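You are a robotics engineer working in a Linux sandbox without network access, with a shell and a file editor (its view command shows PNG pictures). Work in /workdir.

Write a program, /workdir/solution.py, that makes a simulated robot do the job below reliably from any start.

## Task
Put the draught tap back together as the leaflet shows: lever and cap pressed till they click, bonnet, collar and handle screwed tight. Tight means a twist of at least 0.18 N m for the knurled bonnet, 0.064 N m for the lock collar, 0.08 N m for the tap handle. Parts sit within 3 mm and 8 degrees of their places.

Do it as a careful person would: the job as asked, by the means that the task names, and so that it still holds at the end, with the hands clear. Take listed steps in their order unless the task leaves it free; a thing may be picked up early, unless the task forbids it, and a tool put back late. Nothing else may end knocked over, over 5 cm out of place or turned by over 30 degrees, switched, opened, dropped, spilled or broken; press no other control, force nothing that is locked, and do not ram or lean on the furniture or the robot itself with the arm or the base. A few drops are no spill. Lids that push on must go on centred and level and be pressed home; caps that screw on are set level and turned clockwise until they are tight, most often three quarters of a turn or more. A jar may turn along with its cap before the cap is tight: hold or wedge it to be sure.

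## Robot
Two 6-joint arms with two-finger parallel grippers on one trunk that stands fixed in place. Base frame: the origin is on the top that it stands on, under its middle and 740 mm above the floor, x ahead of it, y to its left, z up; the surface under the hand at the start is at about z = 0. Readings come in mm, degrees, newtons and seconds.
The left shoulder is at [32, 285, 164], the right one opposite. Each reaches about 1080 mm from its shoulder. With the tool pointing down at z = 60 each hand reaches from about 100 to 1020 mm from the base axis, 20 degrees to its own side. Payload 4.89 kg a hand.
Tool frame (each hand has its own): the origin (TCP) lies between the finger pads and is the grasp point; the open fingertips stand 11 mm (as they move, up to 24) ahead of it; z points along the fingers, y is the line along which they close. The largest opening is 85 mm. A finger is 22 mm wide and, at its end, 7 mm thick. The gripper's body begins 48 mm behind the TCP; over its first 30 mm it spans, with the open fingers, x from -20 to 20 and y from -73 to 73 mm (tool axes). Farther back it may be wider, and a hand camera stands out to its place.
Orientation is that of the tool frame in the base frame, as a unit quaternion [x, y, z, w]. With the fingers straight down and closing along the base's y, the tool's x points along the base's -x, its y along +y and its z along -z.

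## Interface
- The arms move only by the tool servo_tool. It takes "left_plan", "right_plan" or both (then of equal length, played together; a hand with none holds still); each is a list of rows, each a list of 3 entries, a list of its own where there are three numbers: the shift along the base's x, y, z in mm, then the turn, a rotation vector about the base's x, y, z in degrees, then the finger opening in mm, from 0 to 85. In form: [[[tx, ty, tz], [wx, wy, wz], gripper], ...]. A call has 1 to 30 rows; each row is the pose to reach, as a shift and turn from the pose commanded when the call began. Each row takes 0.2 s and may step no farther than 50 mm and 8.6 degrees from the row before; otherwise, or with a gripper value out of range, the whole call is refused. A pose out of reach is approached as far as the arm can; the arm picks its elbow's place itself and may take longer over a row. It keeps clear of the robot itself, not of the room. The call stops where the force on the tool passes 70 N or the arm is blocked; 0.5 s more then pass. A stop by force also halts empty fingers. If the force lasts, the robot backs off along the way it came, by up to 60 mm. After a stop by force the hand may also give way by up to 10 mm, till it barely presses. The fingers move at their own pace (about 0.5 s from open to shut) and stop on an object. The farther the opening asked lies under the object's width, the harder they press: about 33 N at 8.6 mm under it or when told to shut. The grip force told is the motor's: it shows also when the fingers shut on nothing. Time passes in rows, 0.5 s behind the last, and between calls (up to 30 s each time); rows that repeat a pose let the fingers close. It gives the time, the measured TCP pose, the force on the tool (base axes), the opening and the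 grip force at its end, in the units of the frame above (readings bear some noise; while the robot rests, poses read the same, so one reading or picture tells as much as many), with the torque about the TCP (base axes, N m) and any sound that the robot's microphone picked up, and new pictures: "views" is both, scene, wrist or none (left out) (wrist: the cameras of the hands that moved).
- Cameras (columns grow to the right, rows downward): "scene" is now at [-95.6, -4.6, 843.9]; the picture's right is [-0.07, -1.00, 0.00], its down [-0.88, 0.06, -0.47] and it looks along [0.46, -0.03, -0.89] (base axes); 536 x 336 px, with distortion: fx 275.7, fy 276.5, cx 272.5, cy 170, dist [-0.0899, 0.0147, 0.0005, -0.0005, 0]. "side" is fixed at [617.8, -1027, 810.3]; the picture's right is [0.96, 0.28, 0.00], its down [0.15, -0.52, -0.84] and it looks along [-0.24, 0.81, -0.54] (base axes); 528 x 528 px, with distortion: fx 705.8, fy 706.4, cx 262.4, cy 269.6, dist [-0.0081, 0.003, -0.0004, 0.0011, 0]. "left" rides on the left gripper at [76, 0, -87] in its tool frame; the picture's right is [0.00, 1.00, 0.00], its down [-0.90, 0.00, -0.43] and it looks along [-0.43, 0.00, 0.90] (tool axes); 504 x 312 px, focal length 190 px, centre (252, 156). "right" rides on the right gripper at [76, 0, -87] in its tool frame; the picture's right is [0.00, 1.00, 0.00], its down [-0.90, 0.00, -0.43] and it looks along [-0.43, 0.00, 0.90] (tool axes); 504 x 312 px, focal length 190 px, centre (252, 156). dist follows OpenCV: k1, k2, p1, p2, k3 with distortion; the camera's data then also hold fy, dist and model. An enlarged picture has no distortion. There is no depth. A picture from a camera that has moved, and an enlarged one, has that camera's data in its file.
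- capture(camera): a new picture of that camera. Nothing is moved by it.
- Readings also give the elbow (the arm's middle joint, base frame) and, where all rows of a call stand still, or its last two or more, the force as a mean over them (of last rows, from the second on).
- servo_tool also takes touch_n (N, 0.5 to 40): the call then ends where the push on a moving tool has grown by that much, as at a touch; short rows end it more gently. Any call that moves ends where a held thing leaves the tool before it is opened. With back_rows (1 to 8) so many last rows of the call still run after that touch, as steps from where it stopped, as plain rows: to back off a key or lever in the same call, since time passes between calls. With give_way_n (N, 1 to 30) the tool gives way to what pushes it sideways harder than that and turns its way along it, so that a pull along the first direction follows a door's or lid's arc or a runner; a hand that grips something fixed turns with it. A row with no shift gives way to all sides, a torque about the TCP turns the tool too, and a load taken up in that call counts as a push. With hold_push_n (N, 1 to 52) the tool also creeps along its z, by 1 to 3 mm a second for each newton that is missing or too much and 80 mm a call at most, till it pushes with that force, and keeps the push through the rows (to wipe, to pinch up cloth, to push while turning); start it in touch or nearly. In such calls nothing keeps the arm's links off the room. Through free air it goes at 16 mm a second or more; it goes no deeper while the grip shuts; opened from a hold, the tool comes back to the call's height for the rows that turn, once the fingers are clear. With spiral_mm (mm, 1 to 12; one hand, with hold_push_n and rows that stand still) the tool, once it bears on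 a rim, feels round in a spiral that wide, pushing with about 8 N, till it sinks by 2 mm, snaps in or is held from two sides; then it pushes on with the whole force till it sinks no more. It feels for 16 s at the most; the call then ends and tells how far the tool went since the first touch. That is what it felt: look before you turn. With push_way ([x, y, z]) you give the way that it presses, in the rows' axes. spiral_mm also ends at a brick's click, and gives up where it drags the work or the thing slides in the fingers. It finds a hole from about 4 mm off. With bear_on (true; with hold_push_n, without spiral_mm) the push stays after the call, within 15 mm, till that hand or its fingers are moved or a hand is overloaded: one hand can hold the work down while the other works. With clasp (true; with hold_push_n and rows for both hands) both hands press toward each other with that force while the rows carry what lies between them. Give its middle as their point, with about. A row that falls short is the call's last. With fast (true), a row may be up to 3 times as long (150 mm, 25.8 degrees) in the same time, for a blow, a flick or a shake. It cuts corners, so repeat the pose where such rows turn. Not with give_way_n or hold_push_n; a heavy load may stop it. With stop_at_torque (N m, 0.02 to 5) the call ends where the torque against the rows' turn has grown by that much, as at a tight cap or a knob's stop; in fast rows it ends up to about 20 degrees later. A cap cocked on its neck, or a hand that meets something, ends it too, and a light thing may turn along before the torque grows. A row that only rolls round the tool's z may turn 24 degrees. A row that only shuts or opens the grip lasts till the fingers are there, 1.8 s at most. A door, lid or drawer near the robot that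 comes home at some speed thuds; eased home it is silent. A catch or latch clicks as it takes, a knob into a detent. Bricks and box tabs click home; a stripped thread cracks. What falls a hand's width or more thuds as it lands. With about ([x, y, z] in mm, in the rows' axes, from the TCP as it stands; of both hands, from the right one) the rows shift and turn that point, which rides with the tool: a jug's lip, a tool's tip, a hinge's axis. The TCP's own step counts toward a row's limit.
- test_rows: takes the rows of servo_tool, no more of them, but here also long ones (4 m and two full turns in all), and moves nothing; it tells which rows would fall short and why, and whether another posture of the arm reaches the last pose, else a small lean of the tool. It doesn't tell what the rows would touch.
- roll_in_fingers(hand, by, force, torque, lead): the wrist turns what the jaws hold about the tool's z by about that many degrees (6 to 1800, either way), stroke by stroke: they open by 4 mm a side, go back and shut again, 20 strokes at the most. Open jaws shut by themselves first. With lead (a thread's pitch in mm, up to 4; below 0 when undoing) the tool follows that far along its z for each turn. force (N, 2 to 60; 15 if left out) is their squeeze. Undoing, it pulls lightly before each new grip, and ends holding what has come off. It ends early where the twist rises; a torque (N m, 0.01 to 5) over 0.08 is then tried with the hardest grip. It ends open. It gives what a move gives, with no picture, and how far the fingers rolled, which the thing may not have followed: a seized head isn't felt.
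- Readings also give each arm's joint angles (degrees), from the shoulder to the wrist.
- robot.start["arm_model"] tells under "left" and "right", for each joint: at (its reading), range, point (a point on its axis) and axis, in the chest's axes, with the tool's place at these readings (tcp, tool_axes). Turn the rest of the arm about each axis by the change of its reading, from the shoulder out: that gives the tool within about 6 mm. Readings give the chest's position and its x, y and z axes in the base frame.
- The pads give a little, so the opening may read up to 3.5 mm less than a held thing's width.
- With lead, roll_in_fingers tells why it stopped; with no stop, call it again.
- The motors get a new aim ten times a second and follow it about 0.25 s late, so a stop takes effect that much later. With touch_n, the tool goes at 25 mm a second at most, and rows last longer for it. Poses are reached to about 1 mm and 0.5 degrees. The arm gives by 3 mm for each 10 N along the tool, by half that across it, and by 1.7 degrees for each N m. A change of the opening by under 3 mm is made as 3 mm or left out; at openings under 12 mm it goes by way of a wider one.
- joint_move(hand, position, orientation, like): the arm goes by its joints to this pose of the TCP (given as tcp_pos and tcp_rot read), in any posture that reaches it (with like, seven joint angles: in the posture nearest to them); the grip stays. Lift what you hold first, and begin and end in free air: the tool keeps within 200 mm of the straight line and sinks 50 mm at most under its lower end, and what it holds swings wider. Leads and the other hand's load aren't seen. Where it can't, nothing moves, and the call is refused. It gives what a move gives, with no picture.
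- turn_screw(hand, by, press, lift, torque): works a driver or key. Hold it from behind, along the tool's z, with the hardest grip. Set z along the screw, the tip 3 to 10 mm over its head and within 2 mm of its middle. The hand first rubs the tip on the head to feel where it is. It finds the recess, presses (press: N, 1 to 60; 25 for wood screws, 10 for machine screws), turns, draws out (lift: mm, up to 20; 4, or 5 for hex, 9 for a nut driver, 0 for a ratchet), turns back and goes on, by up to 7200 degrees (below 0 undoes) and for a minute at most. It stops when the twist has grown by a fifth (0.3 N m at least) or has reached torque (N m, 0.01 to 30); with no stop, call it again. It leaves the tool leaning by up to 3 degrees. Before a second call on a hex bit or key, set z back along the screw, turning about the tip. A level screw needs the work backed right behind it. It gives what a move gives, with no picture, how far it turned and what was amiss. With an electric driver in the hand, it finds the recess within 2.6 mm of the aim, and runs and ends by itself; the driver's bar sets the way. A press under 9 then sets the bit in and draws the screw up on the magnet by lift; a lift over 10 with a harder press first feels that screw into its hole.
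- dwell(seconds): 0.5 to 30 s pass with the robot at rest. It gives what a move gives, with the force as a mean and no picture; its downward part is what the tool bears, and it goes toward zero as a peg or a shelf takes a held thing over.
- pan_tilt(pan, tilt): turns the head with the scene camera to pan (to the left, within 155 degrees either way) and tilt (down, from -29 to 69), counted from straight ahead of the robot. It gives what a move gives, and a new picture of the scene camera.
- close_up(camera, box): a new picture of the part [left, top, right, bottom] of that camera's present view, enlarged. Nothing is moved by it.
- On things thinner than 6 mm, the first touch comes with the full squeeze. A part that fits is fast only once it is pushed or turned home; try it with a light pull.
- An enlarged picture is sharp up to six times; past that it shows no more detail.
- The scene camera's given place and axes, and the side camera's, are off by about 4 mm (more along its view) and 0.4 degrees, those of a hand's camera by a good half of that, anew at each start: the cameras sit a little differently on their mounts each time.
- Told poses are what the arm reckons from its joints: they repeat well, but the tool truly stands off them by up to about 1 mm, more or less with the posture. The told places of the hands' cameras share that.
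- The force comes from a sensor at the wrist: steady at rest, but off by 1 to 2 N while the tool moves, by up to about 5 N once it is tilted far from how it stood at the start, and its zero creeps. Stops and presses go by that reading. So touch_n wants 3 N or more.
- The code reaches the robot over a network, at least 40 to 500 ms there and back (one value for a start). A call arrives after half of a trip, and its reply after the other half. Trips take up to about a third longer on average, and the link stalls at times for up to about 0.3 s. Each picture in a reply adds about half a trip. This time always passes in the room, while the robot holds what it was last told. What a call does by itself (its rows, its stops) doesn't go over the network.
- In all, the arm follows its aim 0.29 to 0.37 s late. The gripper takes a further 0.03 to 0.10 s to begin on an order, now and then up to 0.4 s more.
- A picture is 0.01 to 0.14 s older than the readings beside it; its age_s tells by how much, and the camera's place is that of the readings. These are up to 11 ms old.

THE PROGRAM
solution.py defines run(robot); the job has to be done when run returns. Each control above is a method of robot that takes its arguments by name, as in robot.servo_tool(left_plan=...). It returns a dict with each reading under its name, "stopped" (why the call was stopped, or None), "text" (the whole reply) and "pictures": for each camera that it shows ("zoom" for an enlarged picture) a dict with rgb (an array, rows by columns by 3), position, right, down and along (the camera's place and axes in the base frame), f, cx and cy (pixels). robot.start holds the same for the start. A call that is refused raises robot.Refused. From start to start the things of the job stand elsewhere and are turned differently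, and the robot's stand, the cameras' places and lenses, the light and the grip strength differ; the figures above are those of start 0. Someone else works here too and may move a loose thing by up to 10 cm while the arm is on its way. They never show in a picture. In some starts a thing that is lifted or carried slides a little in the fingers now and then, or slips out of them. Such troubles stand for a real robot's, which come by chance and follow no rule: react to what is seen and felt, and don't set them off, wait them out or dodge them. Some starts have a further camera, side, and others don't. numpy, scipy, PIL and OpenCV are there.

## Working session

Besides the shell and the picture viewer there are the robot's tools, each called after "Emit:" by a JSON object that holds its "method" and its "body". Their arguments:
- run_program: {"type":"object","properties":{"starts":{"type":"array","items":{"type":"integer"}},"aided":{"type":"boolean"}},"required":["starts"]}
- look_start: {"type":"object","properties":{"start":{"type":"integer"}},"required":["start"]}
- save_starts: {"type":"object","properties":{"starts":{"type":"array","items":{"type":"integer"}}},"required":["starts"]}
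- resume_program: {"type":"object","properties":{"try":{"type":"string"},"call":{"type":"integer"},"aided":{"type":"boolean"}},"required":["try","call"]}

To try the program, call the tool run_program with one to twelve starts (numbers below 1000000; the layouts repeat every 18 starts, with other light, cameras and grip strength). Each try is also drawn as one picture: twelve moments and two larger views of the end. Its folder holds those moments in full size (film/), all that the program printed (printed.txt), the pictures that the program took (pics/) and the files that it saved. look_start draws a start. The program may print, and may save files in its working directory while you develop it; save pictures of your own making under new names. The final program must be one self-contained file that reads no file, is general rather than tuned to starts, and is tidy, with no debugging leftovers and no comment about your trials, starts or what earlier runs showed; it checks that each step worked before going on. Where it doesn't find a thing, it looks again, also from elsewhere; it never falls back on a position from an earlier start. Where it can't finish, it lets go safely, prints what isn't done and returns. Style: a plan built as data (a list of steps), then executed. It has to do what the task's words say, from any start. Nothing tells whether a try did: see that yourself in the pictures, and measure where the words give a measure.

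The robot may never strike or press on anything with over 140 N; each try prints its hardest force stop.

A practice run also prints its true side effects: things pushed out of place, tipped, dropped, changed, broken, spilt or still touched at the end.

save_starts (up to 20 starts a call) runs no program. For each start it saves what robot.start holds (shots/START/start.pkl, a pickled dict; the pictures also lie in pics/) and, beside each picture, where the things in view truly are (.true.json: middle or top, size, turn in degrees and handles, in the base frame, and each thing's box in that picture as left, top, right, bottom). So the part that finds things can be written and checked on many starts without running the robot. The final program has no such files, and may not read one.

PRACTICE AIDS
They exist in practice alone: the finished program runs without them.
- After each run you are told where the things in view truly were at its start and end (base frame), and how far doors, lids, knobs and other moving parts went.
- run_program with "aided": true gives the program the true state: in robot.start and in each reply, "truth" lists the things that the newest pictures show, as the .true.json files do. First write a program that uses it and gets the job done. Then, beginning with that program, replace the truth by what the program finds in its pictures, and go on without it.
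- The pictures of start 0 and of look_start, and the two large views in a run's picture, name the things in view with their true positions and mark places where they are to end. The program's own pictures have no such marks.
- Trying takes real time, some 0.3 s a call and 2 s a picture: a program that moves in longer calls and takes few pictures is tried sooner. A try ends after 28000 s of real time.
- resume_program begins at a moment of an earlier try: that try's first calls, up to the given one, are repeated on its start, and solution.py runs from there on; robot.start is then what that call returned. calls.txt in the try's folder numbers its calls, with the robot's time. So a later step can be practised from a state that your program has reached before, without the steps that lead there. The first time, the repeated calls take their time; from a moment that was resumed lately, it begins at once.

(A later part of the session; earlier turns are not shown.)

```bash
cd /workdir && cat src/e_hand.py src/f_sight.py
```

```text
# ---------------------------------------------------------------- the hands

class Mishap(Exception):
    """A step did not come off."""


class Miss(Mishap):
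    """A part could not be taken as it was seen."""


class Slip(Mishap):
    """The held part has left the fingers."""


class Lost(Mishap):
    """A part cannot be found anywhere."""


def aim(yaw, pitch=0.):
    """The tool pointing down; a pitch over 0 leans it so that its camera rises."""
    return turn(z=yaw) @ turn(y=pitch) @ np.diag([-1., 1., -1.])


def fingertip(opening):
    """How far the fingertips stand ahead of the TCP."""
    return np.interp(opening, [17, 30, 40, 85], [24, 23.2, 22.3, 10.6])


def hand_balls(opening):
    """Balls (x, y, z, radius) that stand for the hand in its own frame; the farther back, the more they have to spare."""
    y, tip = opening / 2, fingertip(min(opening, 40))
    finger = [(x, y + 3.5, tip - z, 3.5) for x in (-7.5, 0, 7.5) for z in (3.5, 9, 16, 24, 32)]
    finger += [(x, y + 7, tip - z, 6.5) for x in (-3, 3) for z in (12, 20, 28)]
    finger += [(x, y + out, tip - z, r) for x in (-6, 6) for out, z, r in ((9, 48, 14), (21, 53, 14), (27, 72, 16))]
    finger += [(0, 52, -70, 23), (0, 22, -72, 25)]
    body = [(0, 0, -125, 46), (0, 0, -165, 48), (0, 0, -200, 55), (-42, 0, -99, 26), (80, 0, -98, 28)]
    return np.array([(x, side * y, z, r) for x, y, z, r in finger for side in (1, -1)] + body, float)


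class Hand:
    FLANGE, KNUCKLE, OFFSET, UPPER, FORE = 242, 100, 134, 425, 392

    def __init__(self, robot, name, room):
        self.robot, self.name, self.room, self.reply = robot, name, room, robot.start
        self.side = 1 if name == 'left' else -1
        self.shoulder = np.add(robot.start['arm_model'][name]['point'][0], robot.start['chest position'])
        self.pos, self.rot = self.start = self.measured()
        self.lens = robot.start['pictures'][name]
        self.camera = (self.lens['position'] - self.pos) @ self.rot
        self.opening, self.mount, self.neck = min(self.read('width'), 85), np.zeros(6), None
        self.part = self.held = None
        self.heard, self.parked = '', self.shoulder * [1, 1, 0] + [390, -20 * self.side, 400]
        self.beside = [(a * [1, -1, 1], b * [1, -1, 1], r + 25) for a, b, r in self.links(self.parked[None], aim(0)[None])[0]]

    @property
    def gap(self):
        """How far apart the fingers are."""
        return self.part.span(self.held.axis) if self.part else self.opening

    def read(self, what):
        return np.array(self.reply[f'{self.name}_{what}'], float)

    def measured(self):
        return self.read('tcp_pos'), Rot.from_quat(self.read('tcp_rot')).as_matrix()

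    def heading(self, pos, rot):
        """The bearing of the arm's plane."""
        r = pos - self.FLANGE * rot[..., 2] - self.shoulder
        aside = np.arcsin(self.OFFSET / np.maximum(np.hypot(r[..., 0], r[..., 1]), self.OFFSET))
        return np.degrees(np.arctan2(r[..., 1], r[..., 0]) + self.side * aside)

    def yaw(self, pos, rot):
        """The tool's yaw, counted the way round that the wrist can turn."""
        heading = self.heading(pos, rot)
        return heading + (bearing(rot[:, 1]) - 90 - heading + 180) % 360 - 180

    def links(self, pos, rot):
        """The arm's links (ends and radius) from its foot to its wrist at each pose, and whether it reaches that pose."""
        heading = np.radians(self.heading(pos, rot))
        out = np.c_[np.cos(heading), np.sin(heading), 0 * heading]
        left, shoulder = np.cross(UP, out), np.broadcast_to(self.shoulder, out.shape)
        link, aside = np.cross(rot[..., 2], left), self.side * self.OFFSET * left
        wrist = pos - self.FLANGE * rot[..., 2]
        knuckle = wrist - self.KNUCKLE * unit(link)
        cuff = knuckle + aside
        span, ahead = np.linalg.norm(cuff - shoulder, axis=1), unit(cuff - shoulder)
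        along = (span ** 2 + self.UPPER ** 2 - self.FORE ** 2) / (2 * span)
        elbow = shoulder + ahead * along[:, None]
        elbow += np.cross(ahead, left) * np.sqrt(np.maximum(self.UPPER ** 2 - along ** 2, 0))[:, None]
        reached = (span > 140) & (span < self.UPPER + self.FORE - 20) & (((wrist - shoulder) * out).sum(1) > 60)
        reached &= (np.linalg.norm(link, axis=1) > .5) & ((rot[..., 0] * unit(link)).sum(1) < np.cos(np.radians(12)))
        return [(shoulder * [1, 1, 0], shoulder, 95), (shoulder, shoulder - aside, 90), (shoulder - aside, elbow - aside, 69),
                (elbow, cuff, 45), (cuff, knuckle, 50), (knuckle, wrist, 50)], reached

    def clearance(self, poses, opening, solids, load=None):
        """The free room round the arm, the hand and its load at each pose; far below 0 where it is out of reach."""
        pos, rot = (np.array(a) for a in zip(*poses))
        links, reached = self.links(pos, rot)
        own = hand_balls(opening)
        arm = np.stack([a + t * (b - a) for a, b, _ in links[3:] for t in (.5, .75, 1)], 1)
        balls = np.concatenate([pos[:, None] + own[:, :3] @ rot.transpose(0, 2, 1), arm], 1)
        radii = np.r_[own[:, 3], [60, 60, 72], [72] * 6]
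        room = (balls[..., 2] - radii)[:, radii > 7].min(1) + 6
        for some, near in ((np.s_[-18:], self.beside), (np.s_[-6:], links[:3]), (np.s_[-18:-9], links[:4])):
            for a, b, radius in near:
                ray, step = balls[:, some] - a[:, None], (b - a)[:, None]
                t = np.clip((ray * step).sum(2) / (step * step).sum(2), 0, 1)
                room = np.minimum(room, (np.linalg.norm(ray - t[..., None] * step, axis=2) - radii[some]).min(1) - radius)
        if load is not None:
            balls = np.concatenate([balls, pos[:, None] + load[:, :3] @ rot.transpose(0, 2, 1)], 1)
            radii = np.r_[radii, load[:, 3]]
        for solid in solids:
            room = np.minimum(room, (solid.distance(balls) - radii).min(1))
        return np.where(reached, room, -99)

    def rows(self, poses):
        rows, last = [], np.zeros(3)
        for pos, rot in poses:
            w = Rot.from_matrix(rot @ self.rot.T).as_rotvec(degrees=True)
            last = min((w, w - 360 * unit(w)), key=lambda v: np.linalg.norm(v - last))
            rows.append([(pos - self.pos).tolist(), last.tolist(), float(self.opening)])
        return {f'{self.name}_plan': rows}

    def play(self, poses, **how):
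        """Moves through poses, one to a row; tells whether the move was stopped."""
        try:
            self.reply = self.robot.servo_tool(**self.rows(poses), **how)
        except self.robot.Refused as refusal:
            raise Mishap(f'a move was refused ({refusal})')
        self.pos, self.rot = poses[-1]
        self.heard += ''.join(line for line in self.reply['text'].splitlines() if line.startswith('heard'))
        stopped = bool(self.reply['stopped']) or 'out of reach' in self.reply['text']
        if stopped or 'hold_push_n' in how:
            self.pos, self.rot = self.measured()
        if self.part and self.read('width') < self.gap / 2:
            self.part = self.held = None
            raise Slip('it slipped out of the fingers')
        return stopped

    def steps(self, poses, stride):
        """The way through poses in rows that are short enough."""
        rows = []
        for (p0, r0), (p1, r1) in zip([(self.pos, self.rot), *poses], poses):
            w = Rot.from_matrix(r1 @ r0.T).as_rotvec(degrees=True)
            n = int(max(np.linalg.norm(p1 - p0) / stride, np.linalg.norm(w) / 8.2)) + 1
            rows += [(p0 + (p1 - p0) * t, turn(*w * t) @ r0) for t in np.arange(1, n + 1) / n]
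        return rows

    def go(self, poses, stride=45, **how):
        """Follows a way and lets the arm settle at its end; tells whether it was stopped."""
        rows = self.steps(poses, stride)
        rows += rows[-1:]
        chunks = np.array_split(np.arange(len(rows)), (len(rows) + 19) // 20)
        return any(self.play([rows[i] for i in chunk], **how) for chunk in chunks)

    def shift(self, by, stride=45, **how):
        return self.go([(self.pos + by, self.rot)], stride, **how)

    def fingers(self, opening):
        self.opening = opening
        self.play([(self.pos, self.rot)])

    def arc(self, pos, rot, height):
        """Poses from over the tool to over a goal, swinging round the arm's base at one height."""
        ends = [(self.pos, self.rot), (pos, rot)]
        polar = np.array([(np.hypot(*(p - self.shoulder)[:2]), bearing(p - self.shoulder), self.yaw(p, r)) for p, r in ends])
        first, last = (turn(z=-yaw) @ r for (_, r), yaw in zip(ends, polar[:, 2]))
        lean = Rot.from_matrix(last @ first.T).as_rotvec(degrees=True)
        n = int(max(np.hypot(*(pos - self.pos)[:2]) / 38, (abs(polar[1, 2] - polar[0, 2]) + np.linalg.norm(lean)) / 8)) + 1
        poses = []
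        for t in np.linspace(0, 1, n + 1):
            far, swing, yaw = polar[0] + t * (polar[1] - polar[0])
            poses.append((self.shoulder * [1, 1, 0] + turn(z=swing) @ [far, 0, height], turn(z=yaw) @ turn(*lean * t) @ first))
        return poses

    def route(self, pos, rot, then=()):
        """The lowest clear way to a pose, straight up, across and straight down; None if there is none."""
        load = self.part.balls(self.held) if self.part else None
        solids, refusals = self.room.solids(), 0
        for height in np.arange(max(self.pos[2], pos[2]), 460, 25):
            arc = self.arc(pos, rot, height)
            room = self.clearance(arc, self.gap, solids, load)
            if room.min() > max(3, min(14, room[0] - 2, room[-1] - 2)):
                check = [*arc[:-1:len(arc) // 12 + 1], arc[-1], (pos, rot), *then]
                if 'fall short' not in self.robot.test_rows(**self.rows(check))['text']:
                    return [*arc, (pos, rot)]
                refusals += 1
                if refusals == 2:
                    return None
        return None

    def follow(self, route):
        for poses in (route, route[-1:]):
            if self.go(poses):
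                break
            off = self.read('tcp_pos') - self.pos
            if np.linalg.norm(off) < 1.5:
                self.pos = self.pos + .3 * off
                return
            self.pos, self.rot = self.measured()
        raise Mishap(f'the {self.name} arm was held up on its way')

    def park(self):
        goal = self.parked, aim(0)
        if np.linalg.norm(self.pos - self.parked) > 20:
            self.follow(self.route(*goal) or [*self.arc(*goal, 420), goal])

    def look(self, point, half):
        """An enlarged picture of what is within half of a point."""
        whole = View(self.lens, self.mount)
        point = self.start[0] + self.start[1] @ ((point - self.pos) @ self.rot)
        right, down = whole.axes[:, 0], unit(np.cross(point - whole.eye, whole.axes[:, 0]))
        uv = whole.project(point + half * np.array([right, -right, down, -down]))
        size = np.array(whole.rgb.shape[1::-1])
        span = size * np.clip((np.ptp(uv, axis=0) / size).max(), 1 / 6, 1)
        corner = np.clip((uv.min(0) + uv.max(0) - span) / 2, 0, size - span)
        box = [int(v) for v in np.round([*corner, *corner + span])]
        return View(self.robot.close_up(camera=self.name, box=box)['pictures']['zoom'], self.mount)


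# ---------------------------------------------------------------- telling how a part lies

def tinted(view, part, pose):
    """Whether the picture has the part's tint where the pose puts it."""
    side = np.array(across(pose.axis))
    rings = [pose.at(h * part.shape.height) + .8 * part.width / 2 * turn(z=a)[0, :2] @ side
             for h in (.6, .9) for a in range(0, 360, 10)]
    shares = {k: m.mean() for k, m in tints(view.sample(np.array([rings])), np.median(view.rgb, axis=(0, 1))).items()}
    return shares[part.tint] > .25 if part.tint else max(shares['blue'], shares['yellow'], shares['red']) < .3


def nearby(part, pose, yaws, leans):
    """The pose of a lying part, turned and tipped a little about its middle."""
    if abs(pose.axis[2]) > .7:
        axis = UP * np.sign(pose.axis[2])
        return [Pose(pose.at(part.middle) - part.middle * axis, axis)]
    axes = [turn(z=bearing(pose.axis) + yaw) @ turn(y=slant(pose.axis) + lean) @ UP for yaw, lean in product(yaws, leans)]
    return [Pose(pose.at(part.middle) - part.middle * axis, axis) for axis in axes]


def pick_out(view, part, spot, reach):
    """The likeliest pose of a part that rests within reach of a spot, or None."""
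    on_end = [part.resting(spot, lean) for lean in (0, 180)]
    lying = [part.resting(spot, part.lies, yaw) for yaw in range(0, 360, 9)]
    fits = []
    for poses in (on_end, lying) if part.stands else (lying,):
        for rough in match(view, part.shape, poses, reach, .7)[:3]:
            close = match(view, part.shape, nearby(part, rough, (-4, -2, 0, 2, 4), (0, 16, -16)), 3, .25)[0]
            fit = refine([view], part.shape, close, (2, 2, 4, 1, 1, 3))
            fits.append(Pose(fit.base, fit.axis, (fit.score + close.score) / 2))
        fits = [fit for fit in fits if fit.score > LIKELY and tinted(view, part, fit)]
        if any(fit.score > GOOD for fit in fits):
            break

    def merit(fit):
        return fit.score + part.stands * (.06 * fit.axis[2] - .015 * abs(fit.base[2] + part.lowest(fit.axis) - spot[2]))

    return max(fits, default=None, key=merit)


def pin_down(first, second, part, pose, room):
    """The pose seen in one view, made exact by a second one; None if that doesn't show it there."""
    seen = match(second, part.shape, nearby(part, pose, (0,), range(-24, 25, 4)), 9, .25)[0]
    middle = meeting([first.eye, second.eye], [pose.at(part.middle), seen.at(part.middle)])
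    tilt = 3 if abs(pose.axis[2]) < .7 else .3
    fit = refine([first, second], part.shape, Pose(middle - part.middle * seen.axis, seen.axis), (2, 2, 2, tilt, tilt, 3))
    fit = match(second, part.shape, [room.settle(part, fit)], 4, .15)[0]
    fit = refine([second], part.shape, fit, (1, 1, .05, .02, .02, 2))
    return fit if fit.score > FAIR else None


def in_fingers(view, part, pose, rot):
    """The pose of a held part, which may have slid or turned between the pads."""
    middle, side = pose.at(part.middle), np.cross(rot[:, 1], pose.axis)
    if part.stands:
        view.veils = [Solid(middle + y * rot[:, 1] * (part.width / 2 + 4), (40, 4.9, 60), axes=rot) for y in (1, -1)]

    def best(angles):
        axes = [turn(*rot[:, 1] * a) @ pose.axis for a in angles]
        seen = match(view, part.shape, [Pose(middle - part.middle * axis, axis) for axis in axes], 12, .2)[0]
        middles = [view.onto(seen.at(part.middle), middle, normal) for normal in (side, unit(view.eye - middle), rot[:, 2])]
        fits = [refine([view], part.shape, Pose(m - part.middle * seen.axis, seen.axis), (1, .3, 1, .3, 1, .3), rot)
                for m in middles]
        return max(fits, key=lambda fit: fit.score + .03 * (fit is fits[0]))

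    fit, turned = best([0]), best(range(-48, 49, 4))
    if turned.score > fit.score + .07:
        fit = turned
    if abs((fit.at(part.middle) - middle) @ side) < 1.6 and fit.axis @ pose.axis > np.cos(np.radians(4)):
        slid = (view.onto(fit.at(part.middle), middle, side) - middle) @ pose.axis
        return Pose(pose.at(slid), pose.axis, fit.score)
    return fit
```

```bash
cd /workdir && sed -n 1,420p src/g_job.py
```

```text
# ---------------------------------------------------------------- the job

@dataclass
class Option:
    """A pose that a hand might go to."""
    cost: float
    hand: Hand
    pos: np.ndarray
    rot: np.ndarray
    gap: float


def lean_in_hand(axis):
    """The pitch of the tool at which a part with this axis in the tool's frame is upright."""
    return np.degrees(np.arctan2(axis[0], -axis[2]))


def handlings(part, axis):
    """How often a part that is held with this axis must be put down before it can be fitted."""
    lean = 90 if abs(axis[1]) > .7 else abs(lean_in_hand(axis))
    return int(lean > 50) if not part.stands else int(np.searchsorted([8, 55, 140], lean))


def grips(part, pose, hands):
    """The ways to take a part, the pads a little above what it rests on."""
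    foot, ways = pose.base[2] + part.lowest(pose.axis), []

    def astride(yaws, pitches, high):
        for yaw, pitch in product(yaws, pitches):
            point = pose.at(part.middle) * [1, 1, 0] + UP * (foot + (high if pitch == 0 or high > 9 else 1.2))
            ways.append((yaw, pitch, point + 5 * np.sign(pitch) * turn(z=yaw)[:, 0], 0))

    if abs(pose.axis[2]) > .7:
        astride(range(0, 360, 15), (0, 15, -15, 30, -30) if pose.axis[2] > 0 else (0, 45, -45), part.bite)
    else:
        pitches = (0, 15, -15, 30, -30, 45, 52) + (-45, -52) * part.stands
        for yaw, pitch, spare in product(bearing(pose.axis) + np.array([0, 180]), pitches, (0, 4)):
            point = pose.at(spare + (max(part.bite, 13.6) if abs(pitch) >= 45 else max(part.middle, part.bite - 6)))
            ways.append((yaw, pitch, np.r_[point[:2], max(foot + 1.2, point[2] - part.width / 2)], 5 * spare))
        if not part.stands:
            astride(bearing(pose.axis) + np.array([90, 270]), (0, 15, -15), 1.2)
    options = []
    for yaw, pitch, point, extra in ways:
        rot = aim(yaw, pitch)
        span = part.span(pose.axis @ rot)
        cost = 1000 * handlings(part, pose.axis @ rot) + abs(pitch) + extra + span
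        pos = point - rot @ [-11 * np.sign(pitch), 0, fingertip(span)]
        options += [Option(cost, hand, pos, rot, span + 9) for hand in hands]
    return options


class Job:
    def __init__(self, robot):
        self.robot, self.room = robot, Room()
        self.hands = {name: Hand(robot, name, self.room) for name in ('left', 'right')}
        self.hand, self.top, self.left_at = self.hands['right'], 0., None

    # ---- getting about

    def rank(self, options, but=None):
        """The options that a hand can come straight down to, cheapest first."""
        solids, ranked = self.room.solids(but), []
        for hand, gap in dict.fromkeys((option.hand, option.gap) for option in options):
            own = [option for option in options if option.hand is hand and option.gap == gap]
            load = hand.part.balls(hand.held) if hand.part else None
            column = [(option.pos + UP * up, option.rot) for option in own for up in (0, 12, 30, 55, 90, 130)]
            for option, room in zip(own, hand.clearance(column, gap, solids, load).reshape(len(own), -1).min(1)):
                swing = abs(hand.yaw(option.pos, option.rot) - hand.yaw(hand.pos, hand.rot))
                effort = swing / 20 + 10 * (hand is not self.hand) + np.linalg.norm(option.pos - hand.shoulder) / 10
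                if room > .3:
                    ranked.append((option.cost + effort + 8 * max(0, 12 - room), option))
        return [option for _, option in sorted(ranked, key=lambda pair: pair[0])]

    def go_to(self, options, over=0., but=None, suits=lambda option: True):
        """Brings a hand to, or over, the best option that it has a way to; None if there is none."""
        refused = []
        for option in self.rank(options, but):
            hand = option.hand
            if refused.count(hand) >= 12 or not suits(option):
                continue
            if hand is not self.hand:
                self.hand.park()
                self.hand = hand
            if not hand.part:
                hand.opening = option.gap
            route = hand.route(option.pos + UP * over, option.rot, [(option.pos, option.rot)])
            if route:
                hand.follow(route)
                return option
            refused.append(hand)
        return None

    def look_down(self, point, half, hands=None):
        """A hand camera's picture, from nearly straight above, of what is within half of a point."""
        solids, options = self.room.solids(point), []
        for hand, yaw, rise in product(hands or self.hands.values(), range(0, 360, 20), (0, 45, 90, 150)):
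            height, rot = np.clip(3.2 * half, 170, 380) + rise, aim(yaw)
            eye = point + UP * height + rot[:, 0] * max(.08 * height, half - .22 * height)
            hidden = not self.room.in_sight(eye, point, solids)
            options.append(Option(rise / 3 + 100 * hidden, hand, eye - rot @ hand.camera, rot, 30))
        option = self.go_to(options)
        return option and option.hand.look(point, half)

    # ---- getting to know the table

    def survey(self, pan=0):
        """Maps the table with the head's camera."""
        self.clear_off()
        whole = View(self.robot.pan_tilt(pan=pan, tilt=69)['pictures']['scene'])
        uv = whole.project([(x, y, 0) for x in (-90, 720) for y in (-540, 540)]).clip(0, whole.rgb.shape[1::-1])
        low, span = uv.min(0), np.ptp(uv, axis=0)
        boxes = [np.r_[low + span * corner, low + span * np.add(corner, .53)] for corner in product((0, .47), repeat=2)]
        tiles = [self.robot.close_up(camera='scene', box=[int(v) for v in box])['pictures']['zoom'] for box in boxes]
        self.room.take_in(Map([View(tile) for tile in tiles]))

    def scan(self, spot):
        """Maps a piece of the table with a hand's camera."""
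        view = self.look_down(spot * [1, 1, 0], 150)
        if view:
            self.room.take_in(Map([view]))

    def find_tap(self):
        for pan in (0, 25, -25):
            self.survey(pan)
            if len(self.room.places) == len(FIXTURES):
                break
        if 'tap' not in self.room.places:
            raise Mishap('the tap is nowhere to be seen')

    def measure_neck(self, name):
        """Finds the tap's neck as one hand reckons it, and how that hand's camera sits on its mount."""
        hand, neck = self.hands[name], self.room.places['tap'][0] + UP * RIM

        def sight(view, reach):
            poses = [Pose(neck + unit(view.eye - neck) * d, UP) for d in range(-8, 9, 4)]
            return refine([view], NECK, match(view, NECK, poses, reach, .2)[0], (3, 3, 3, .1, .1, .1))

        def solve(views, fits, leeway):
            def miss(x):
                errors = [(View(view.pic, x[:6]).project(neck + x[6:]) - view.project(fit.base)) / view.f * 150
                          for view, fit in zip(views, fits) if fit.score > FAIR]
                return np.r_[np.ravel(errors) / .1, x / [3, 3, 5, .4, .4, .4, 20, 20, leeway]]
            x = least_squares(miss, np.zeros(9), loss='soft_l1').x
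            return x[:6], neck + x[6:]

        views = [self.look_down(neck, 42, [hand])]
        fits = [sight(views[0], 28)] if views[0] else []
        if not fits or fits[0].score < FAIR:
            raise Mishap(f"the {name} hand's camera does not show the tap's neck")
        neck = views[0].onto(fits[0].base, neck)
        for yaw, height in ((-140, 130), (-140, 40), (-45, 40), (45, 40), (140, 40)):
            hand.opening, pos = 40, neck + UP * height
            hand.follow(self.way(pos, aim(hand.heading(pos, aim(0)) + yaw)))
            views.append(hand.look(neck, 24))
            fits.append(sight(views[-1], 9))
        hand.mount, neck = solve(views, fits, 1)

        hand.opening = 0
        hand.go([(neck + UP * (fingertip(0) + 7) + 7 * hand.rot[:, 0], hand.rot)], 4)
        if hand.shift(-12 * UP, .8, touch_n=4):
            neck[2] = hand.pos[2] - fingertip(0)
        hand.shift(20 * UP)
        views = [View(view.pic, hand.mount) for view in views]
        fits = [refine([view], NECK, Pose(neck, UP), (1, 1, 1, .1, .1, .1)) for view in views]
        hand.mount, hand.neck = solve(views, fits, .1)
        if sum(fit.score > FAIR for fit in fits) < 4:
            raise Mishap(f"the {name} hand's pictures of the neck do not agree")
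        self.room.align(hand.neck)

    def way(self, pos, rot):
        route = self.hand.route(pos, rot)
        if not route:
            raise Mishap(f'the {self.hand.name} arm has no clear way')
        return route

    # ---- fetching a part

    def spots(self, part):
        """Spots where a part may be, and how far from them; looks about as it runs out of them."""
        tap, yaw = self.room.places['tap']
        areas = [tap + turn(z=yaw) @ [110, 0, 0], None, *(np.array([x, y, 0.]) for x, y in SEARCHED), None]
        plates = [self.room.fixture(name)[0].middle for name in ('board', 'tap') if name in self.room.places]
        tried = []
        if self.left_at is not None:
            tried.append(self.left_at)
            areas.insert(0, self.left_at)
            yield self.left_at, 28
        while True:
            fresh = [blob for blob in self.room.blobs if all(np.linalg.norm(blob.spot - spot) > 12 for spot in tried)]
            blob = max(fresh, key=lambda b: b.likeness(part), default=None)
            if blob and blob.likeness(part) > .2:
                tried.append(blob.spot)
                areas.insert(0, blob.spot)
                yield blob.spot, 28
            elif plates and len(areas) <= len(SEARCHED) + len(plates) + 1:
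                yield plates.pop(0), 62
            elif not areas:
                return
            elif areas[0] is None:
                areas.pop(0)
                self.survey()
            else:
                self.scan(areas.pop(0))

    def fetch(self, part):
        """Finds a part and lifts it; where that fails it looks again, and after a few times elsewhere."""
        for spot, reach in self.spots(part):
            shunned = []
            for _ in range(4):
                floor = self.room.floor(spot)
                view = self.look_down(floor + UP * max(spot[2], 9), reach + max(part.middle, 15))
                if not view:
                    break
                view.hide(self.room.fixture('tap')[1:] + self.room.stack)
                pose = pick_out(view, part, floor, reach)
                if not pose:
                    break
                spot, reach = pose.at(part.middle), 28
                self.room.note(part, pose)
                try:
                    return self.take(part, view, pose, shunned)
                except Miss as miss:
                    print(f'{part.name}: {miss}; looking again')
        raise Lost(f'the {part.name} cannot be found within reach')

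    def take(self, part, first, pose, shunned):
        """Lifts a part that was seen in a first view; the grip that is tried is added to those shunned."""
        middle = pose.at(part.middle)
        floor = max(self.room.floor(point)[2] for point in (middle, pose.at(part.bite)))
        rough = part.resting(np.r_[middle[:2], floor], slant(pose.axis), bearing(pose.axis))
        options, solids = grips(part, rough, self.hands.values()), self.room.solids(middle)
        over = (part.shape.height - part.bite if pose.axis[2] > .7 else 2 * part.shape.radius) + 12
        for option in options:
            eye = option.pos + UP * over + option.rot @ option.hand.camera
            option.cost += 60 * (not self.room.in_sight(eye, middle, solids))
            option.cost += 150 * sum(option.rot[:, 0] @ rot[:, 0] > .8 for rot in shunned)
        option = self.go_to(options, over, middle)
        if not option:
            raise Miss(f'no hand can get at the {part.name}')
        hand = option.hand
        shunned.append(option.rot)
        exact = pin_down(first, hand.look(middle, 8 + max(part.middle, 14)), part, pose, self.room)
        if not exact:
            raise Miss(f'the {part.name} is no longer as it was seen')
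        option = max(grips(part, exact, [hand]), key=lambda o: np.sum(o.rot * option.rot) - abs(o.cost - option.cost) / 1e4)
        hand.go([(option.pos + UP * (over - 4), option.rot)])
        if hand.go([(option.pos, option.rot)], 3, touch_n=5) and hand.pos[2] > option.pos[2] + 1.5:
            hand.shift(over * UP)
            raise Miss(f'the fingers met something on their way down to the {part.name}')
        hand.fingers(0)
        held = exact.into(*hand.measured())
        if not -3.6 < hand.read('width') - part.span(held.axis) < 2.5:
            hand.fingers(option.gap)
            hand.shift(over * UP)
            raise Miss(f'the fingers did not close on the {part.name}')
        axis = held.axis if abs(held.axis[1]) > .7 else unit(held.axis * [1, 0, 1])
        hand.part, hand.held = part, Pose(held.at(part.middle) * [1, 0, 1] - part.middle * axis, axis)
        self.room.blobs = [blob for blob in self.room.blobs if not blob.at(middle)]
        hand.shift(25 * UP, 8)

    def check_hold(self):
        """Looks at how the held part now sits in the fingers; tells whether it has left its axis."""
        hand, part = self.hand, self.hand.part
        pos, rot = hand.measured()
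        pose = hand.held.out_of(pos, rot)
        fit = in_fingers(hand.look(pose.at(part.middle), 6 + max(part.middle, 14)), part, pose, rot)
        if fit.score < FAIR:
            return False
        hand.held = fit.into(pos, rot)
        return fit.axis is not pose.axis

    def put_down(self):
        """Puts the held part on a free spot of the table, such that it can be taken in a better way."""
        hand, part, held = self.hand, self.hand.part, self.hand.held
        lean, solids = lean_in_hand(held.axis), self.room.solids()
        pitches = [(lean + s + 180) % 360 - 180 for s in (0, part.lies, -part.lies, 180)[not part.stands:]]
        pitch = next((p for p in pitches if abs(p) < 56 and abs(held.axis[1]) < .7), 0)
        spots = np.array([(x, y, 0.) for x in range(140, 520, 40) for y in range(-320, 321, 40)
                          if np.hypot(x - hand.shoulder[0], abs(y) - abs(hand.shoulder[1])) > 340])
        room = np.min([solid.distance(spots + 8 * UP) for solid in solids], axis=0)
        options = []
        for (spot, free), yaw in product(sorted(zip(spots, room), key=lambda s: -min(s[1], 110))[:60], range(0, 360, 30)):
            rot = aim(yaw, pitch)
            pose = held.out_of(np.zeros(3), rot)
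            pads = [(rot @ [x, 0, fingertip(hand.gap)])[2] for x in (11, -11)]
            pos = spot - pose.at(part.middle) * [1, 1, 0] - UP * min(pose.base[2] + part.lowest(pose.axis), *pads)
            options.append(Option(np.linalg.norm(pos - hand.pos) / 10 - min(free, 110), hand, pos, rot, hand.gap))

        def better(option):
            pose = held.out_of(option.pos, option.rot)
            ways = grips(part, pose, [hand])
            best = min(way.cost for way in ways)
            ways = [(way.pos, way.rot) for way in ways if way.cost < best + 15]
            return hand.clearance(ways, part.width + 9, solids).max() > 5

        option = self.go_to(options, 15, suits=better) or self.go_to(options, 15)
        if not option:
            raise Mishap(f'there is no room to put the {part.name} down')
        hand.go([(option.pos - 8 * UP, option.rot)], 1.5, touch_n=3.5)
        pose = self.let_go(30)
        self.left_at = pose.at(part.middle)
        self.room.note(part, pose)

    def let_go(self, rise):
        hand = self.hand
        pose, gap = hand.held.out_of(hand.pos, hand.rot), hand.gap
        hand.part = hand.held = None
        hand.fingers(gap + 9)
        hand.shift(rise * UP, 10)
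        return pose

    # ---- fitting a part

    def height(self):
        """The held part's base over the neck's rim."""
        return self.hand.held.out_of(*self.hand.measured()).base[2] - self.hand.neck[2]

    def over_neck(self, part):
        """Holds the part upright over the neck, with the wrist wound back if it is to be screwed on."""
        hand = self.hand
        point, options = hand.neck + UP * (self.top + 8), []
        for wound in (160,) if part.tight else range(-150, 151, 15):
            rot = aim(hand.heading(point, aim(0)) + wound)
            rot = Rot.align_vectors([UP], [rot @ hand.held.axis])[0].as_matrix() @ rot
            options.append(Option(0, hand, point - rot @ hand.held.base, rot, hand.gap))
        solids = [solid for solid in self.room.solids() if solid.distance(hand.neck) > 2]

        def roomy(option):
            low = option.pos + UP * (part.home - self.top - 8)
            return part.stands or hand.clearance([(low, option.rot)], part.width, solids)[0] > 3

        if not self.go_to(options, suits=roomy):
            raise Mishap(f'the {part.name} cannot be brought over the tap')

    def set_on(self, part):
        """Lowers the held part till it rests where it belongs, feeling for the way in if it is caught."""
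        hand = self.hand
        self.over_neck(part)
        if self.check_hold():
            if handlings(part, hand.held.axis) > (abs(lean_in_hand(hand.held.axis)) < 20):
                raise Mishap(f'the {part.name} has turned in the fingers')
            self.over_neck(part)
        for feel in (False, True):
            if feel:
                hand.play([(hand.pos, hand.rot)] * 3, hold_push_n=7, spiral_mm=3, push_way=[0, 0, -1])
            elif not hand.shift((part.rest + 2.5 - self.height()) * UP, 2, touch_n=4):
                hand.shift(-8 * UP, .7, touch_n=3.5)
            if self.height() < part.rest + 1.5:
                return
        raise Mishap(f'the {part.name} did not go in')

    def press(self, part):
        """Presses the held part down till it clicks."""
        hand = self.hand
        hand.heard = ''
        for beyond in (7, 10):
            hand.shift((part.home - beyond - self.height()) * UP, 3.5, touch_n=25)
            hand.go([hand.measured()])
            if 'snap' in hand.heard or 'click' in hand.heard:
                return
        raise Mishap(f'the {part.name} did not click')

    def twist(self, angle, stride, **how):
        """Turns the hand clockwise round the neck, following the thread; tells how far it got and if it was stopped."""
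        hand = self.hand
        pos, rot, yaw = hand.pos, hand.rot, hand.yaw(hand.pos, hand.rot)
        angles = np.linspace(0, angle, int(np.ceil(abs(angle) / stride)) + 1)[1:]
        poses = [(hand.neck + turn(z=-a) @ (pos - hand.neck) - UP * max(a, 0) * PITCH / 360, turn(z=-a) @ rot) for a in angles]
        stopped = any(hand.play(poses[i:i + 30], **how) for i in range(0, len(poses), 30))
        return yaw - hand.yaw(hand.pos, hand.rot), stopped

    def regrip(self, part, height):
        """Takes the part on the tap anew, with the hand upright and the wrist wound back."""
        hand = self.hand
        hand.part = None
        hand.fingers(part.width + 9)
        pos = hand.neck + UP * (height + part.bite + fingertip(part.width))
        yaw = hand.yaw(hand.pos, hand.rot)
        if np.linalg.norm(hand.pos - pos) > .7 or hand.rot[2, 2] > -np.cos(np.radians(.5)):
            hand.go([(pos, aim(yaw))])
        self.twist(yaw - hand.heading(pos, aim(0)) - 160, 23)
        hand.fingers(0)
        hand.part, hand.held = part, Pose(hand.neck + UP * height, UP).into(hand.pos, hand.rot)

    def screw(self, part):
        """Starts the held part on its thread and turns it till it takes well over the twist that counts as tight."""
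        hand, limit = self.hand, 1.25 * part.tight + .04
        free = hand.read('ft_force')[2]
        hand.shift(-UP)
        turned, _ = self.twist(320, 8, stop_at_torque=limit)
        hand.shift(3 * UP, 1)
        if hand.read('ft_force')[2] > free - 2.5:
            raise Mishap(f"the {part.name}'s thread did not take")
        hand.shift(-2 * UP)
        for _ in range(12):
            self.regrip(part, max(part.home, part.rest - turned * PITCH / 360))
            angle, stopped = self.twist(320, 18, stop_at_torque=limit)
            turned += angle
            if stopped:
                break
        for _ in range(4):
            self.regrip(part, part.home)
            angle, stopped = self.twist(90, 3, stop_at_torque=limit)
            if stopped and angle < 30:
                self.twist(20, 3)
                return
        raise Mishap(f'the {part.name} does not come tight')

    def on_tap(self, part):
        """The part's base over the neck's rim, as the camera shows it from over the tap; None if it isn't there."""
        hand = self.hand
        pose = Pose(hand.neck + UP * part.home, UP)
        if part is SEAT:
            view = self.look_down(hand.neck, 20, [hand])
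        else:
            top = max(self.top, part.home + part.shape.height)
            pos = hand.neck + UP * (top + 40)
            hand.opening = part.width + 9
            hand.follow(self.way(pos, aim(hand.yaw(hand.pos, hand.rot))))
            view = hand.look(pose.at(part.middle), 8 + max(part.middle, 14))
```

```bash
cd /workdir && sed -n '421,$p' src/g_job.py; cat src/z_dev.py
```

```text
        fits = [refine([view], part.shape, Pose(pose.at(dz), UP), (.15, .15, 2, .3, .3, .3)) for dz in np.arange(-2, 9, 1.5)]
        fit = max(fits, key=lambda f: f.score)
        return fit.base[2] - hand.neck[2] if fit.score > FAIR else None

    def fit(self, part, drive=None):
        """Fetches a part, sets it on, drives it home and looks at it there, mending whatever goes wrong on the way."""
        brought = driven = False
        top, self.left_at = max(self.top, part.home + part.shape.height), None
        for _ in range(14):
            try:
                if self.hand.part:
                    brought = False
                    self.put_down()
                height = self.on_tap(part) if brought else None
                if height is None:
                    brought = driven = False
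                    self.fetch(part)
                    if handlings(part, self.hand.held.axis):
                        continue
                    brought = True
                    self.set_on(part)
                elif (driven or not drive) and height < part.home + 3:
                    self.top, self.room.stack = top, [Solid(self.hand.neck + UP * top / 2, (0, 0, top / 2), 13)]
                    return
                else:
                    self.regrip(part, height)
                if drive:
                    getattr(self, drive)(part)
                driven = True
                self.let_go(top - self.height() + 8)
            except Lost:
                raise
            except Mishap as mishap:
                if isinstance(mishap, Slip):
                    self.left_at = self.hand.pos * [1, 1, 0]
                print(f'{part.name}: {mishap}; trying again')
        raise Mishap(f'the {part.name} is not in its place')

    def clear_off(self):
        for hand in sorted(self.hands.values(), key=lambda h: h is not self.hand):
            hand.park()

    def give_up(self):
        """Puts down what is held and moves the hands away, as far as that can be done."""
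        for action in [self.put_down] * bool(self.hand.part) + [self.clear_off]:
            with suppress(Mishap, self.robot.Refused):
                action()


SEARCHED = [(170, 290), (170, -290), (120, 0), (20, 150), (20, -150), (400, 280), (400, -280), (280, 0), (260, 460), (260, -460)]

PLAN = [
    ('find the tap', 'find_tap', ()),
    ('measure the neck with the left hand', 'measure_neck', ('left',)),
    ('measure the neck with the right hand', 'measure_neck', ('right',)),
    ('drop in the ball seat', 'fit', (SEAT,)),
    ('press in the ball lever', 'fit', (LEVER, 'press')),
    ('put on the bearing cup', 'fit', (CUP,)),
    ('screw on the bonnet', 'fit', (BONNET, 'screw')),
    ('screw on the lock collar', 'fit', (COLLAR, 'screw')),
    ('screw on the handle', 'fit', (HANDLE, 'screw')),
    ('press on the cap', 'fit', (CAP, 'press')),
    ('move the hands clear', 'clear_off', ()),
]


def run(robot):
    job = Job(robot)
    for i, (words, action, arguments) in enumerate(PLAN):
        try:
            getattr(job, action)(*arguments)
        except (Mishap, robot.Refused) as trouble:
            print(f'Stopped: {trouble}. Not done: {"; ".join(step[0] for step in PLAN[i:])}.')
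            job.give_up()
            return
        print(f'Done: {words}.')


# ================= development only
import time as _time
np.set_printoptions(precision=2, suppress=True, linewidth=200)
_n = [0]; _S = {}
def _overlay(v, shape, pose, size=260):
    P, T = shape.edges(pose.base, pose.axis, v.eye, gap=1.2)
    uv = v.project(P); lo, hi = uv.min(0), uv.max(0); c = (lo + hi) / 2; half = (hi - lo).max() * .7; k = size / 2 / half
    A = np.array([[k, 0, size / 2 - k * (c[0] - .5)], [0, k, size / 2 - k * (c[1] - .5)]])
    im = cv2.warpAffine((255 * (v.rgb[:, :, ::-1] / 255.) ** .6).astype(np.uint8), A, (size, size), flags=cv2.INTER_CUBIC)
    for q in (uv - c) * k + size / 2: cv2.circle(im, (int(q[0] * 8), int(q[1] * 8)), 6, (0, 0, 255), -1, cv2.LINE_AA, 3)
    return im
def _save(tag, v, shape, pose):
    _n[0] += 1
    im = _overlay(v, shape, pose) if pose else cv2.resize(v.rgb[:, :, ::-1], (260, 161))
    cv2.putText(im, f'{pose.score:.2f}' if pose else 'none', (2, im.shape[0] - 5), 0, .5, (0, 255, 0), 1)
    cv2.imwrite(f'o{_n[0]:02d}_{tag}.png', im)
def _p(pose, part=None):
    return f'mid {pose.at(part.middle if part else 0)} slant {slant(pose.axis):.1f} yaw {bearing(pose.axis):.0f} score {pose.score:.2f}' if pose else 'None'
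import builtins as _b
def _log(*a):
    with open('log.txt', 'a') as f: _b.print(f"[{_S['calls']} t{_S['clock']:.0f}]", *a, file=f)
def print(s):
    _log('>>', s)
    if not s.startswith('Done') or 'clear' in s: _b.print(s[:110])
def _wrap(name, after):
    f = globals()[name]
    def g(*a):
        r = f(*a); after(r, *a); return r
    globals()[name] = g
def _a1(r, view, part, spot, reach): _log('pick_out', part.name, spot, reach, _p(r, part)); _save('pick', view, part.shape, r)
def _a2(r, first, second, part, pose, room): _log('pin_down', _p(r, part)); _save('pin', second, part.shape, r)
def _a3(r, view, part, pose, rot):
    _log('in_fingers shift', (r.at(part.middle) - pose.at(part.middle)) @ rot, 'lean %.1f' % (lean_in_hand(r.axis @ rot) - lean_in_hand(pose.axis @ rot)), 'score %.2f' % r.score); _save('hold', view, part.shape, r)
_wrap('pick_out', _a1); _wrap('pin_down', _a2); _wrap('in_fingers', _a3)
def _method(cls, name, after):
    f = getattr(cls, name)
    def g(self, *a, **k):
        r = f(self, *a, **k); after(self, r, *a, **k); return r
    setattr(cls, name, g)
def _st(h): return f"F {h.read('ft_force')} Tz {h.read('ft_torque')[2]:.2f} w {h.read('width')} gf {h.read('finger_force')}"
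_method(Job, 'measure_neck', lambda s, r, n: _log('neck', n, s.hand.neck, 'mount', s.hand.mount))
_method(Job, 'survey', lambda s, r, *a: _log('survey', {k: (v[0][:2], v[1]) for k, v in s.room.places.items()}, len(s.room.blobs)))
_method(Job, 'scan', lambda s, r, spot: _log('scan', spot, len(s.room.blobs)))
_method(Job, 'take', lambda s, r, *a: _log('took', s.hand.name, 'yaw %.0f' % s.hand.yaw(s.hand.pos, s.hand.rot), 'lean %.0f' % lean_in_hand(s.hand.held.axis), s.hand.held.base, _st(s.hand)))
_method(Job, 'put_down', lambda s, r: _log('put down', s.hand.pos))
_method(Job, 'set_on', lambda s, r, p: _log('set on %.2f (rest %.1f)' % (s.height(), p.rest), 'off', (s.hand.held.out_of(*s.hand.measured()).base - s.hand.neck)[:2], _st(s.hand)))
def _sh(h, r, by, *a, **k):
    if k.get('touch_n') and h.part and h.neck is not None: _log('  push', k['touch_n'], r, 'h %.2f' % (h.held.out_of(*h.measured()).base[2] - h.neck[2]), h.heard, _st(h))
_method(Hand, 'shift', _sh)
def _truth(part):
    for t in _S.get('truth') or []:
        if t['name'].endswith(part.name) or t['name'] == 'handle cap' and part is CAP: return np.array(t['centre'], float), t['tilt'], t['yaw']
def _ch(s, r):
    t = _truth(s.hand.part)
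    if t: _log('   true-est', (t[0] - s.hand.held.out_of(*s.hand.measured()).at(s.hand.part.middle)) @ s.hand.rot, 'tilt', t[1])
_method(Job, 'check_hold', _ch)
_method(Job, 'twist', lambda s, r, a, st, **k: a > 0 and _log('  twist %.0f' % r[0], r[1], 'h %.1f' % s.height(), _st(s.hand), '' if 'torque' in (s.hand.reply['stopped'] or 'torque') else s.hand.reply['stopped']))
_refine = refine
def refine(views, shape, *a):
    r = _refine(views, shape, *a); _S.setdefault('fits', []).append((views[-1], shape, r)); return r
def _on(s, r, part):
    v, sh, fit = max([f for f in _S['fits'] if f[0] is _S['fits'][-1][0]], key=lambda f: f[2].score)
    _log('on_tap', r and round(r - part.home, 2), 'true', _truth(part), 'score %.2f' % fit.score, 'off', (fit.base - s.hand.neck)[:2], 'slant %.1f' % slant(fit.axis)); _save('tap', v, sh, fit)
_method(Job, 'on_tap', _on)
class _Spy:
    def __init__(s, robot): s.r = robot; s.start = robot.start; s.Refused = robot.Refused; _S.update(calls=0, clock=0)
    def __getattr__(s, name):
        def g(**k):
            r = getattr(s.r, name)(**k); _S['calls'] += 1; _S['truth'] = r.get('truth'); _S['clock'] = r.get('clock', _S['clock'])
            odd = [l for l in r['text'].splitlines() if any(w in l for w in ('heard', 'out of reach', 'fall short', 'left the', 'slip', 'spiral'))]
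            if r.get('stopped') and 'touch_n' not in k and 'stop_at_torque' not in k: odd.append(r['stopped'])
            if odd: _log('   !', name, ' | '.join(odd)[:260])
            return r
        return g
_run = run
def run(robot):
    t = _time.time(); _run(_Spy(robot)); _log('real %.0f s, cpu %.0f s' % (_time.time() - t, _time.process_time()))
```

```bash
cd /workdir && cat t25.py t26.py t14.py t13.py; cat lg.sh ed.py; ls runs | tail -20
```

```text
exec(open('t21.py').read().split("if __name__=='__main__':\n  for d")[0])
LAY=pickle.load(open('layouts.pkl','rb'))
def lever_cases(pattern='runs/03[123]*'):
  C=[]
  for d in sorted(glob.glob(pattern)):
    L,M,N=run_info(d); z=zoomviews(d); s=int(d.split('start')[1]); at=np.array(LAY[s%18][1]['ball lever']['centre'][:2]); last=None; n=0; on=False
    for l in L:
        if 'pick_out ball lever' in l: on=True
        if on and ' took ' in l: at=None
        if on and 'put down' in l: at='next'
        m=re.match(r'\[(\d+) t\d+\] pick_out ball lever \[(.*?)\] (\d+) (.*)',l)
        if not m: continue
        spot,reach=np.array(nums(m[2])),int(m[3])
        if isinstance(at,str): at=np.array(nums(m[4])[:2])
        if last is not None and np.linalg.norm(spot-last)<3 or n>9: continue
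        last=spot; n+=1
        pic=load(z[max(k for k in z if k<=int(m[1]))]); v=View(pic,M['left' if pic['position'][1]>0 else 'right'])
        v.hide([x.placed(N['right']*[1,1,0],0) for x in TAP[1:]])
        C.append((d[5:8]+d[-3:],v,spot,reach,at if at is not None and np.abs(spot[:2]-at).max()<reach and reach==28 or at is not None and np.linalg.norm(spot[:2]-at)<45 else None))
  return C
def busy(view,shape,pose):
    mid=pose.at(24); p=Patch(view,mid,36,.25); mag=np.hypot(*p.field)
    P,_=shape.edges(pose.base,pose.axis,view.eye); uv=p.flat(P)+p.n
    side=unit(np.cross(pose.axis,view.eye-mid)); ring=np.vstack([pose.at(shape.p[:,1:])+side*shape.p[:,:1],(pose.at(shape.p[:,1:])-side*shape.p[:,:1])[::-1]])
    m=np.zeros(mag.shape,np.uint8); cv2.fillPoly(m,[(p.flat(ring)+p.n).astype(np.int32)],1)
    k=lambda r:cv2.getStructuringElement(cv2.MORPH_ELLIPSE,(int(8*r)+1,)*2)
    inner=cv2.erode(m,k(.7))>0; outer=(cv2.dilate(m,k(5))-cv2.dilate(m,k(1.5)))>0
    return mag[inner].mean(),mag[outer].mean()
if __name__=='__main__':
  for name,v,spot,reach,at in lever_cases():
    lying=[LEVER.resting(spot,97,yaw) for yaw in range(0,360,9)]
    c=[match(v,LEVER.shape,nearby(LEVER,r,(-4,-2,0,2,4),(0,16,-16)),3,.25)[0] for r in match(v,LEVER.shape,lying,reach,.7)[:3]]
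    p=max(c,key=lambda p:p.score); fit=refine([v],LEVER.shape,p,(2,2,4,1,1,3))
    ok='-' if at is None else 'TRUE' if np.linalg.norm(p.at(24)[:2]-at)<5 else 'MISSED'
    print(name,spot[2].round(),reach,ok,'%.2f %.2f'%(p.score,fit.score),'in %.2f out %.2f'%busy(v,LEVER.shape,p))
exec(open('t25.py').read().split("if __name__=='__main__':\n  for name")[0])
def cands(view,part,spot,reach):
    on_end = [part.resting(spot, lean) for lean in (0, 180)]
    lying = [part.resting(spot, part.lies, yaw) for yaw in range(0, 360, 9)]
    out=[]
    for poses in (on_end, lying) if part.stands else (lying,):
        o=[]
        for rough in match(view, part.shape, poses, reach, .7)[:3]:
            close = match(view, part.shape, nearby(part, rough, (-4, -2, 0, 2, 4), (0,16,-16)), 3, .25)[0]
            o.append((close.score,refine([view], part.shape, close, (2, 2, 4, 1, 1, 3)).score,boldness(view,part.shape,close)))
        out.append(max(o))
        if out[-1][0]>.5 and poses is on_end: break
    return out
R={}
for name,v,spot,reach,at in lever_cases(): R.setdefault(('lever',at is not None),[]).append(cands(v,LEVER,spot,reach)[0])
for d in sorted(glob.glob('runs/03[23]*')):
    L,M,N=run_info(d)
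    for f,v,part,spot,reach,res in cases(d):
        if part is LEVER: continue
        v.hide([x.placed(N['right']*[1,1,0],0) for x in TAP[1:]])
        true=res!='None' and nums(res)[3]<10
        c=cands(v,part,spot,reach)
        R.setdefault((part.name,true),[]).extend(c[:1] if true else c)
for k,x in sorted(R.items()):
    x=np.array(x); s=(x[:,0]+x[:,2])/2
    print(k,len(x),'min',x.min(0),'max',x.max(0),'(close+bold)/2',np.sort(s)[:4] if k[1] else np.sort(s)[-4:])
import glob,json,time,sys,pickle,os
for f in 'a_base b_vision c_map d_things e_hand f_sight g_job'.split(): exec(open(f'src/{f}.py').read())
np.set_printoptions(precision=0,suppress=True,linewidth=200)
L=pickle.load(open('layouts.pkl','rb'))
class R: start=pickle.load(open(f'shots/3/start.pkl','rb'))
job=Job(R); room=job.room; room.places=dict(L[3][0]); room.align(np.array([225,70,119.]))
pose=LEVER.resting(np.array([263.4,142.7,0]),97,-179)
sol=room.solids()
for o in job.rank(grips(LEVER,pose,job.hands.values()))[:8]:
    h=o.hand
    col=[(o.pos+UP*u,o.rot) for u in (0,12,30,55,90,130)]
    print(h.name,round(o.cost),o.gap,'x',np.round(o.rot[:,0],2)*100,np.array([h.clearance(col,o.gap,[s]).min() for s in sol]))
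import glob,json,time,sys,pickle,os
for f in 'a_base b_vision c_map d_things e_hand f_sight g_job'.split(): exec(open(f'src/{f}.py').read())
np.set_printoptions(precision=0,suppress=True,linewidth=200)
PARTS={'ball seat':SEAT,'ball lever':LEVER,'bearing cup':CUP,'knurled bonnet':BONNET,'lock collar':COLLAR,'tap handle':HANDLE,'handle cap':CAP}
L=pickle.load(open('layouts.pkl','rb'))
def truepose(part,t):
    axis=turn(z=t['yaw'])@turn(x=t['tilt'])@UP if t['tilt'] else UP
    if t['tilt']: axis=turn(z=t['yaw']+67)@turn(y=t['tilt'])@UP
    return Pose(np.array(t['centre'],float)-part.middle*axis,axis)
for k,(places,T) in L.items():
    class R: start=pickle.load(open(f'shots/{k}/start.pkl','rb'))
    job=Job(R); room=job.room
    if k==16:
        lt,bt=T['tap leaflet'],T['drying board']; yaw=lt['yaw']+90
        places={'leaflet':(np.array(lt['centre'])*[1,1,0]-turn(z=yaw)@[96,0,0],yaw),'board':(np.array(bt['centre'])*[1,1,0],bt['yaw']),'tap':(np.array([228,115,0.]),0)}
    room.places=dict(places); out=[]
    for n,part in PARTS.items(): room.note(part,truepose(part,T[n]))
    for n,part in PARTS.items():
        pose=truepose(part,T[n]); res=[]
        if part is not LEVER:
          for swing in (0,45,90,135):
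            for h in job.hands.values(): h.pos,h.rot=h.shoulder*[1,1,0]+turn(z=swing*h.side)@[390,-20*h.side,400],aim(swing*h.side)
            r=job.rank(grips(part,pose,job.hands.values()),pose.at(part.middle))
            res.append(f"{len(r)}"+(f"{r[0].hand.name[0]}{r[0].cost:.0f}" if r else ''))
            if r and r[0].cost<1000: break
          if len(res)>1: out.append(f"{n.split()[-1]}{pose.base[:2]} {res}")
        room.blobs=[b for b in room.blobs if not b.at(pose.at(part.middle))]
    print(k,' | '.join(out))
#!/bin/bash
d=$(ls -d runs/*start$1 | tail -1); cut -c1-${3:-150} $d/log.txt | grep -v ">> Done\|twist 320 False" | sed -n "${2:-1,200}p"
def sub(f,a,b):
    import glob
    f=glob.glob(f'/workdir/src/{f}_*.py')[0]
    s=open(f).read(); assert s.count(a)==1,(f,a,s.count(a)); open(f,'w').write(s.replace(a,b))
031_start20
031_start36
031_start37
031_start39
032_start37
032_start39
032_start40
032_start45
033_start37
033_start41
033_start42
033_start43
033_start44
033_start46
033_start47
033_start48
033_start49
033_start50
033_start51
033_start52
```

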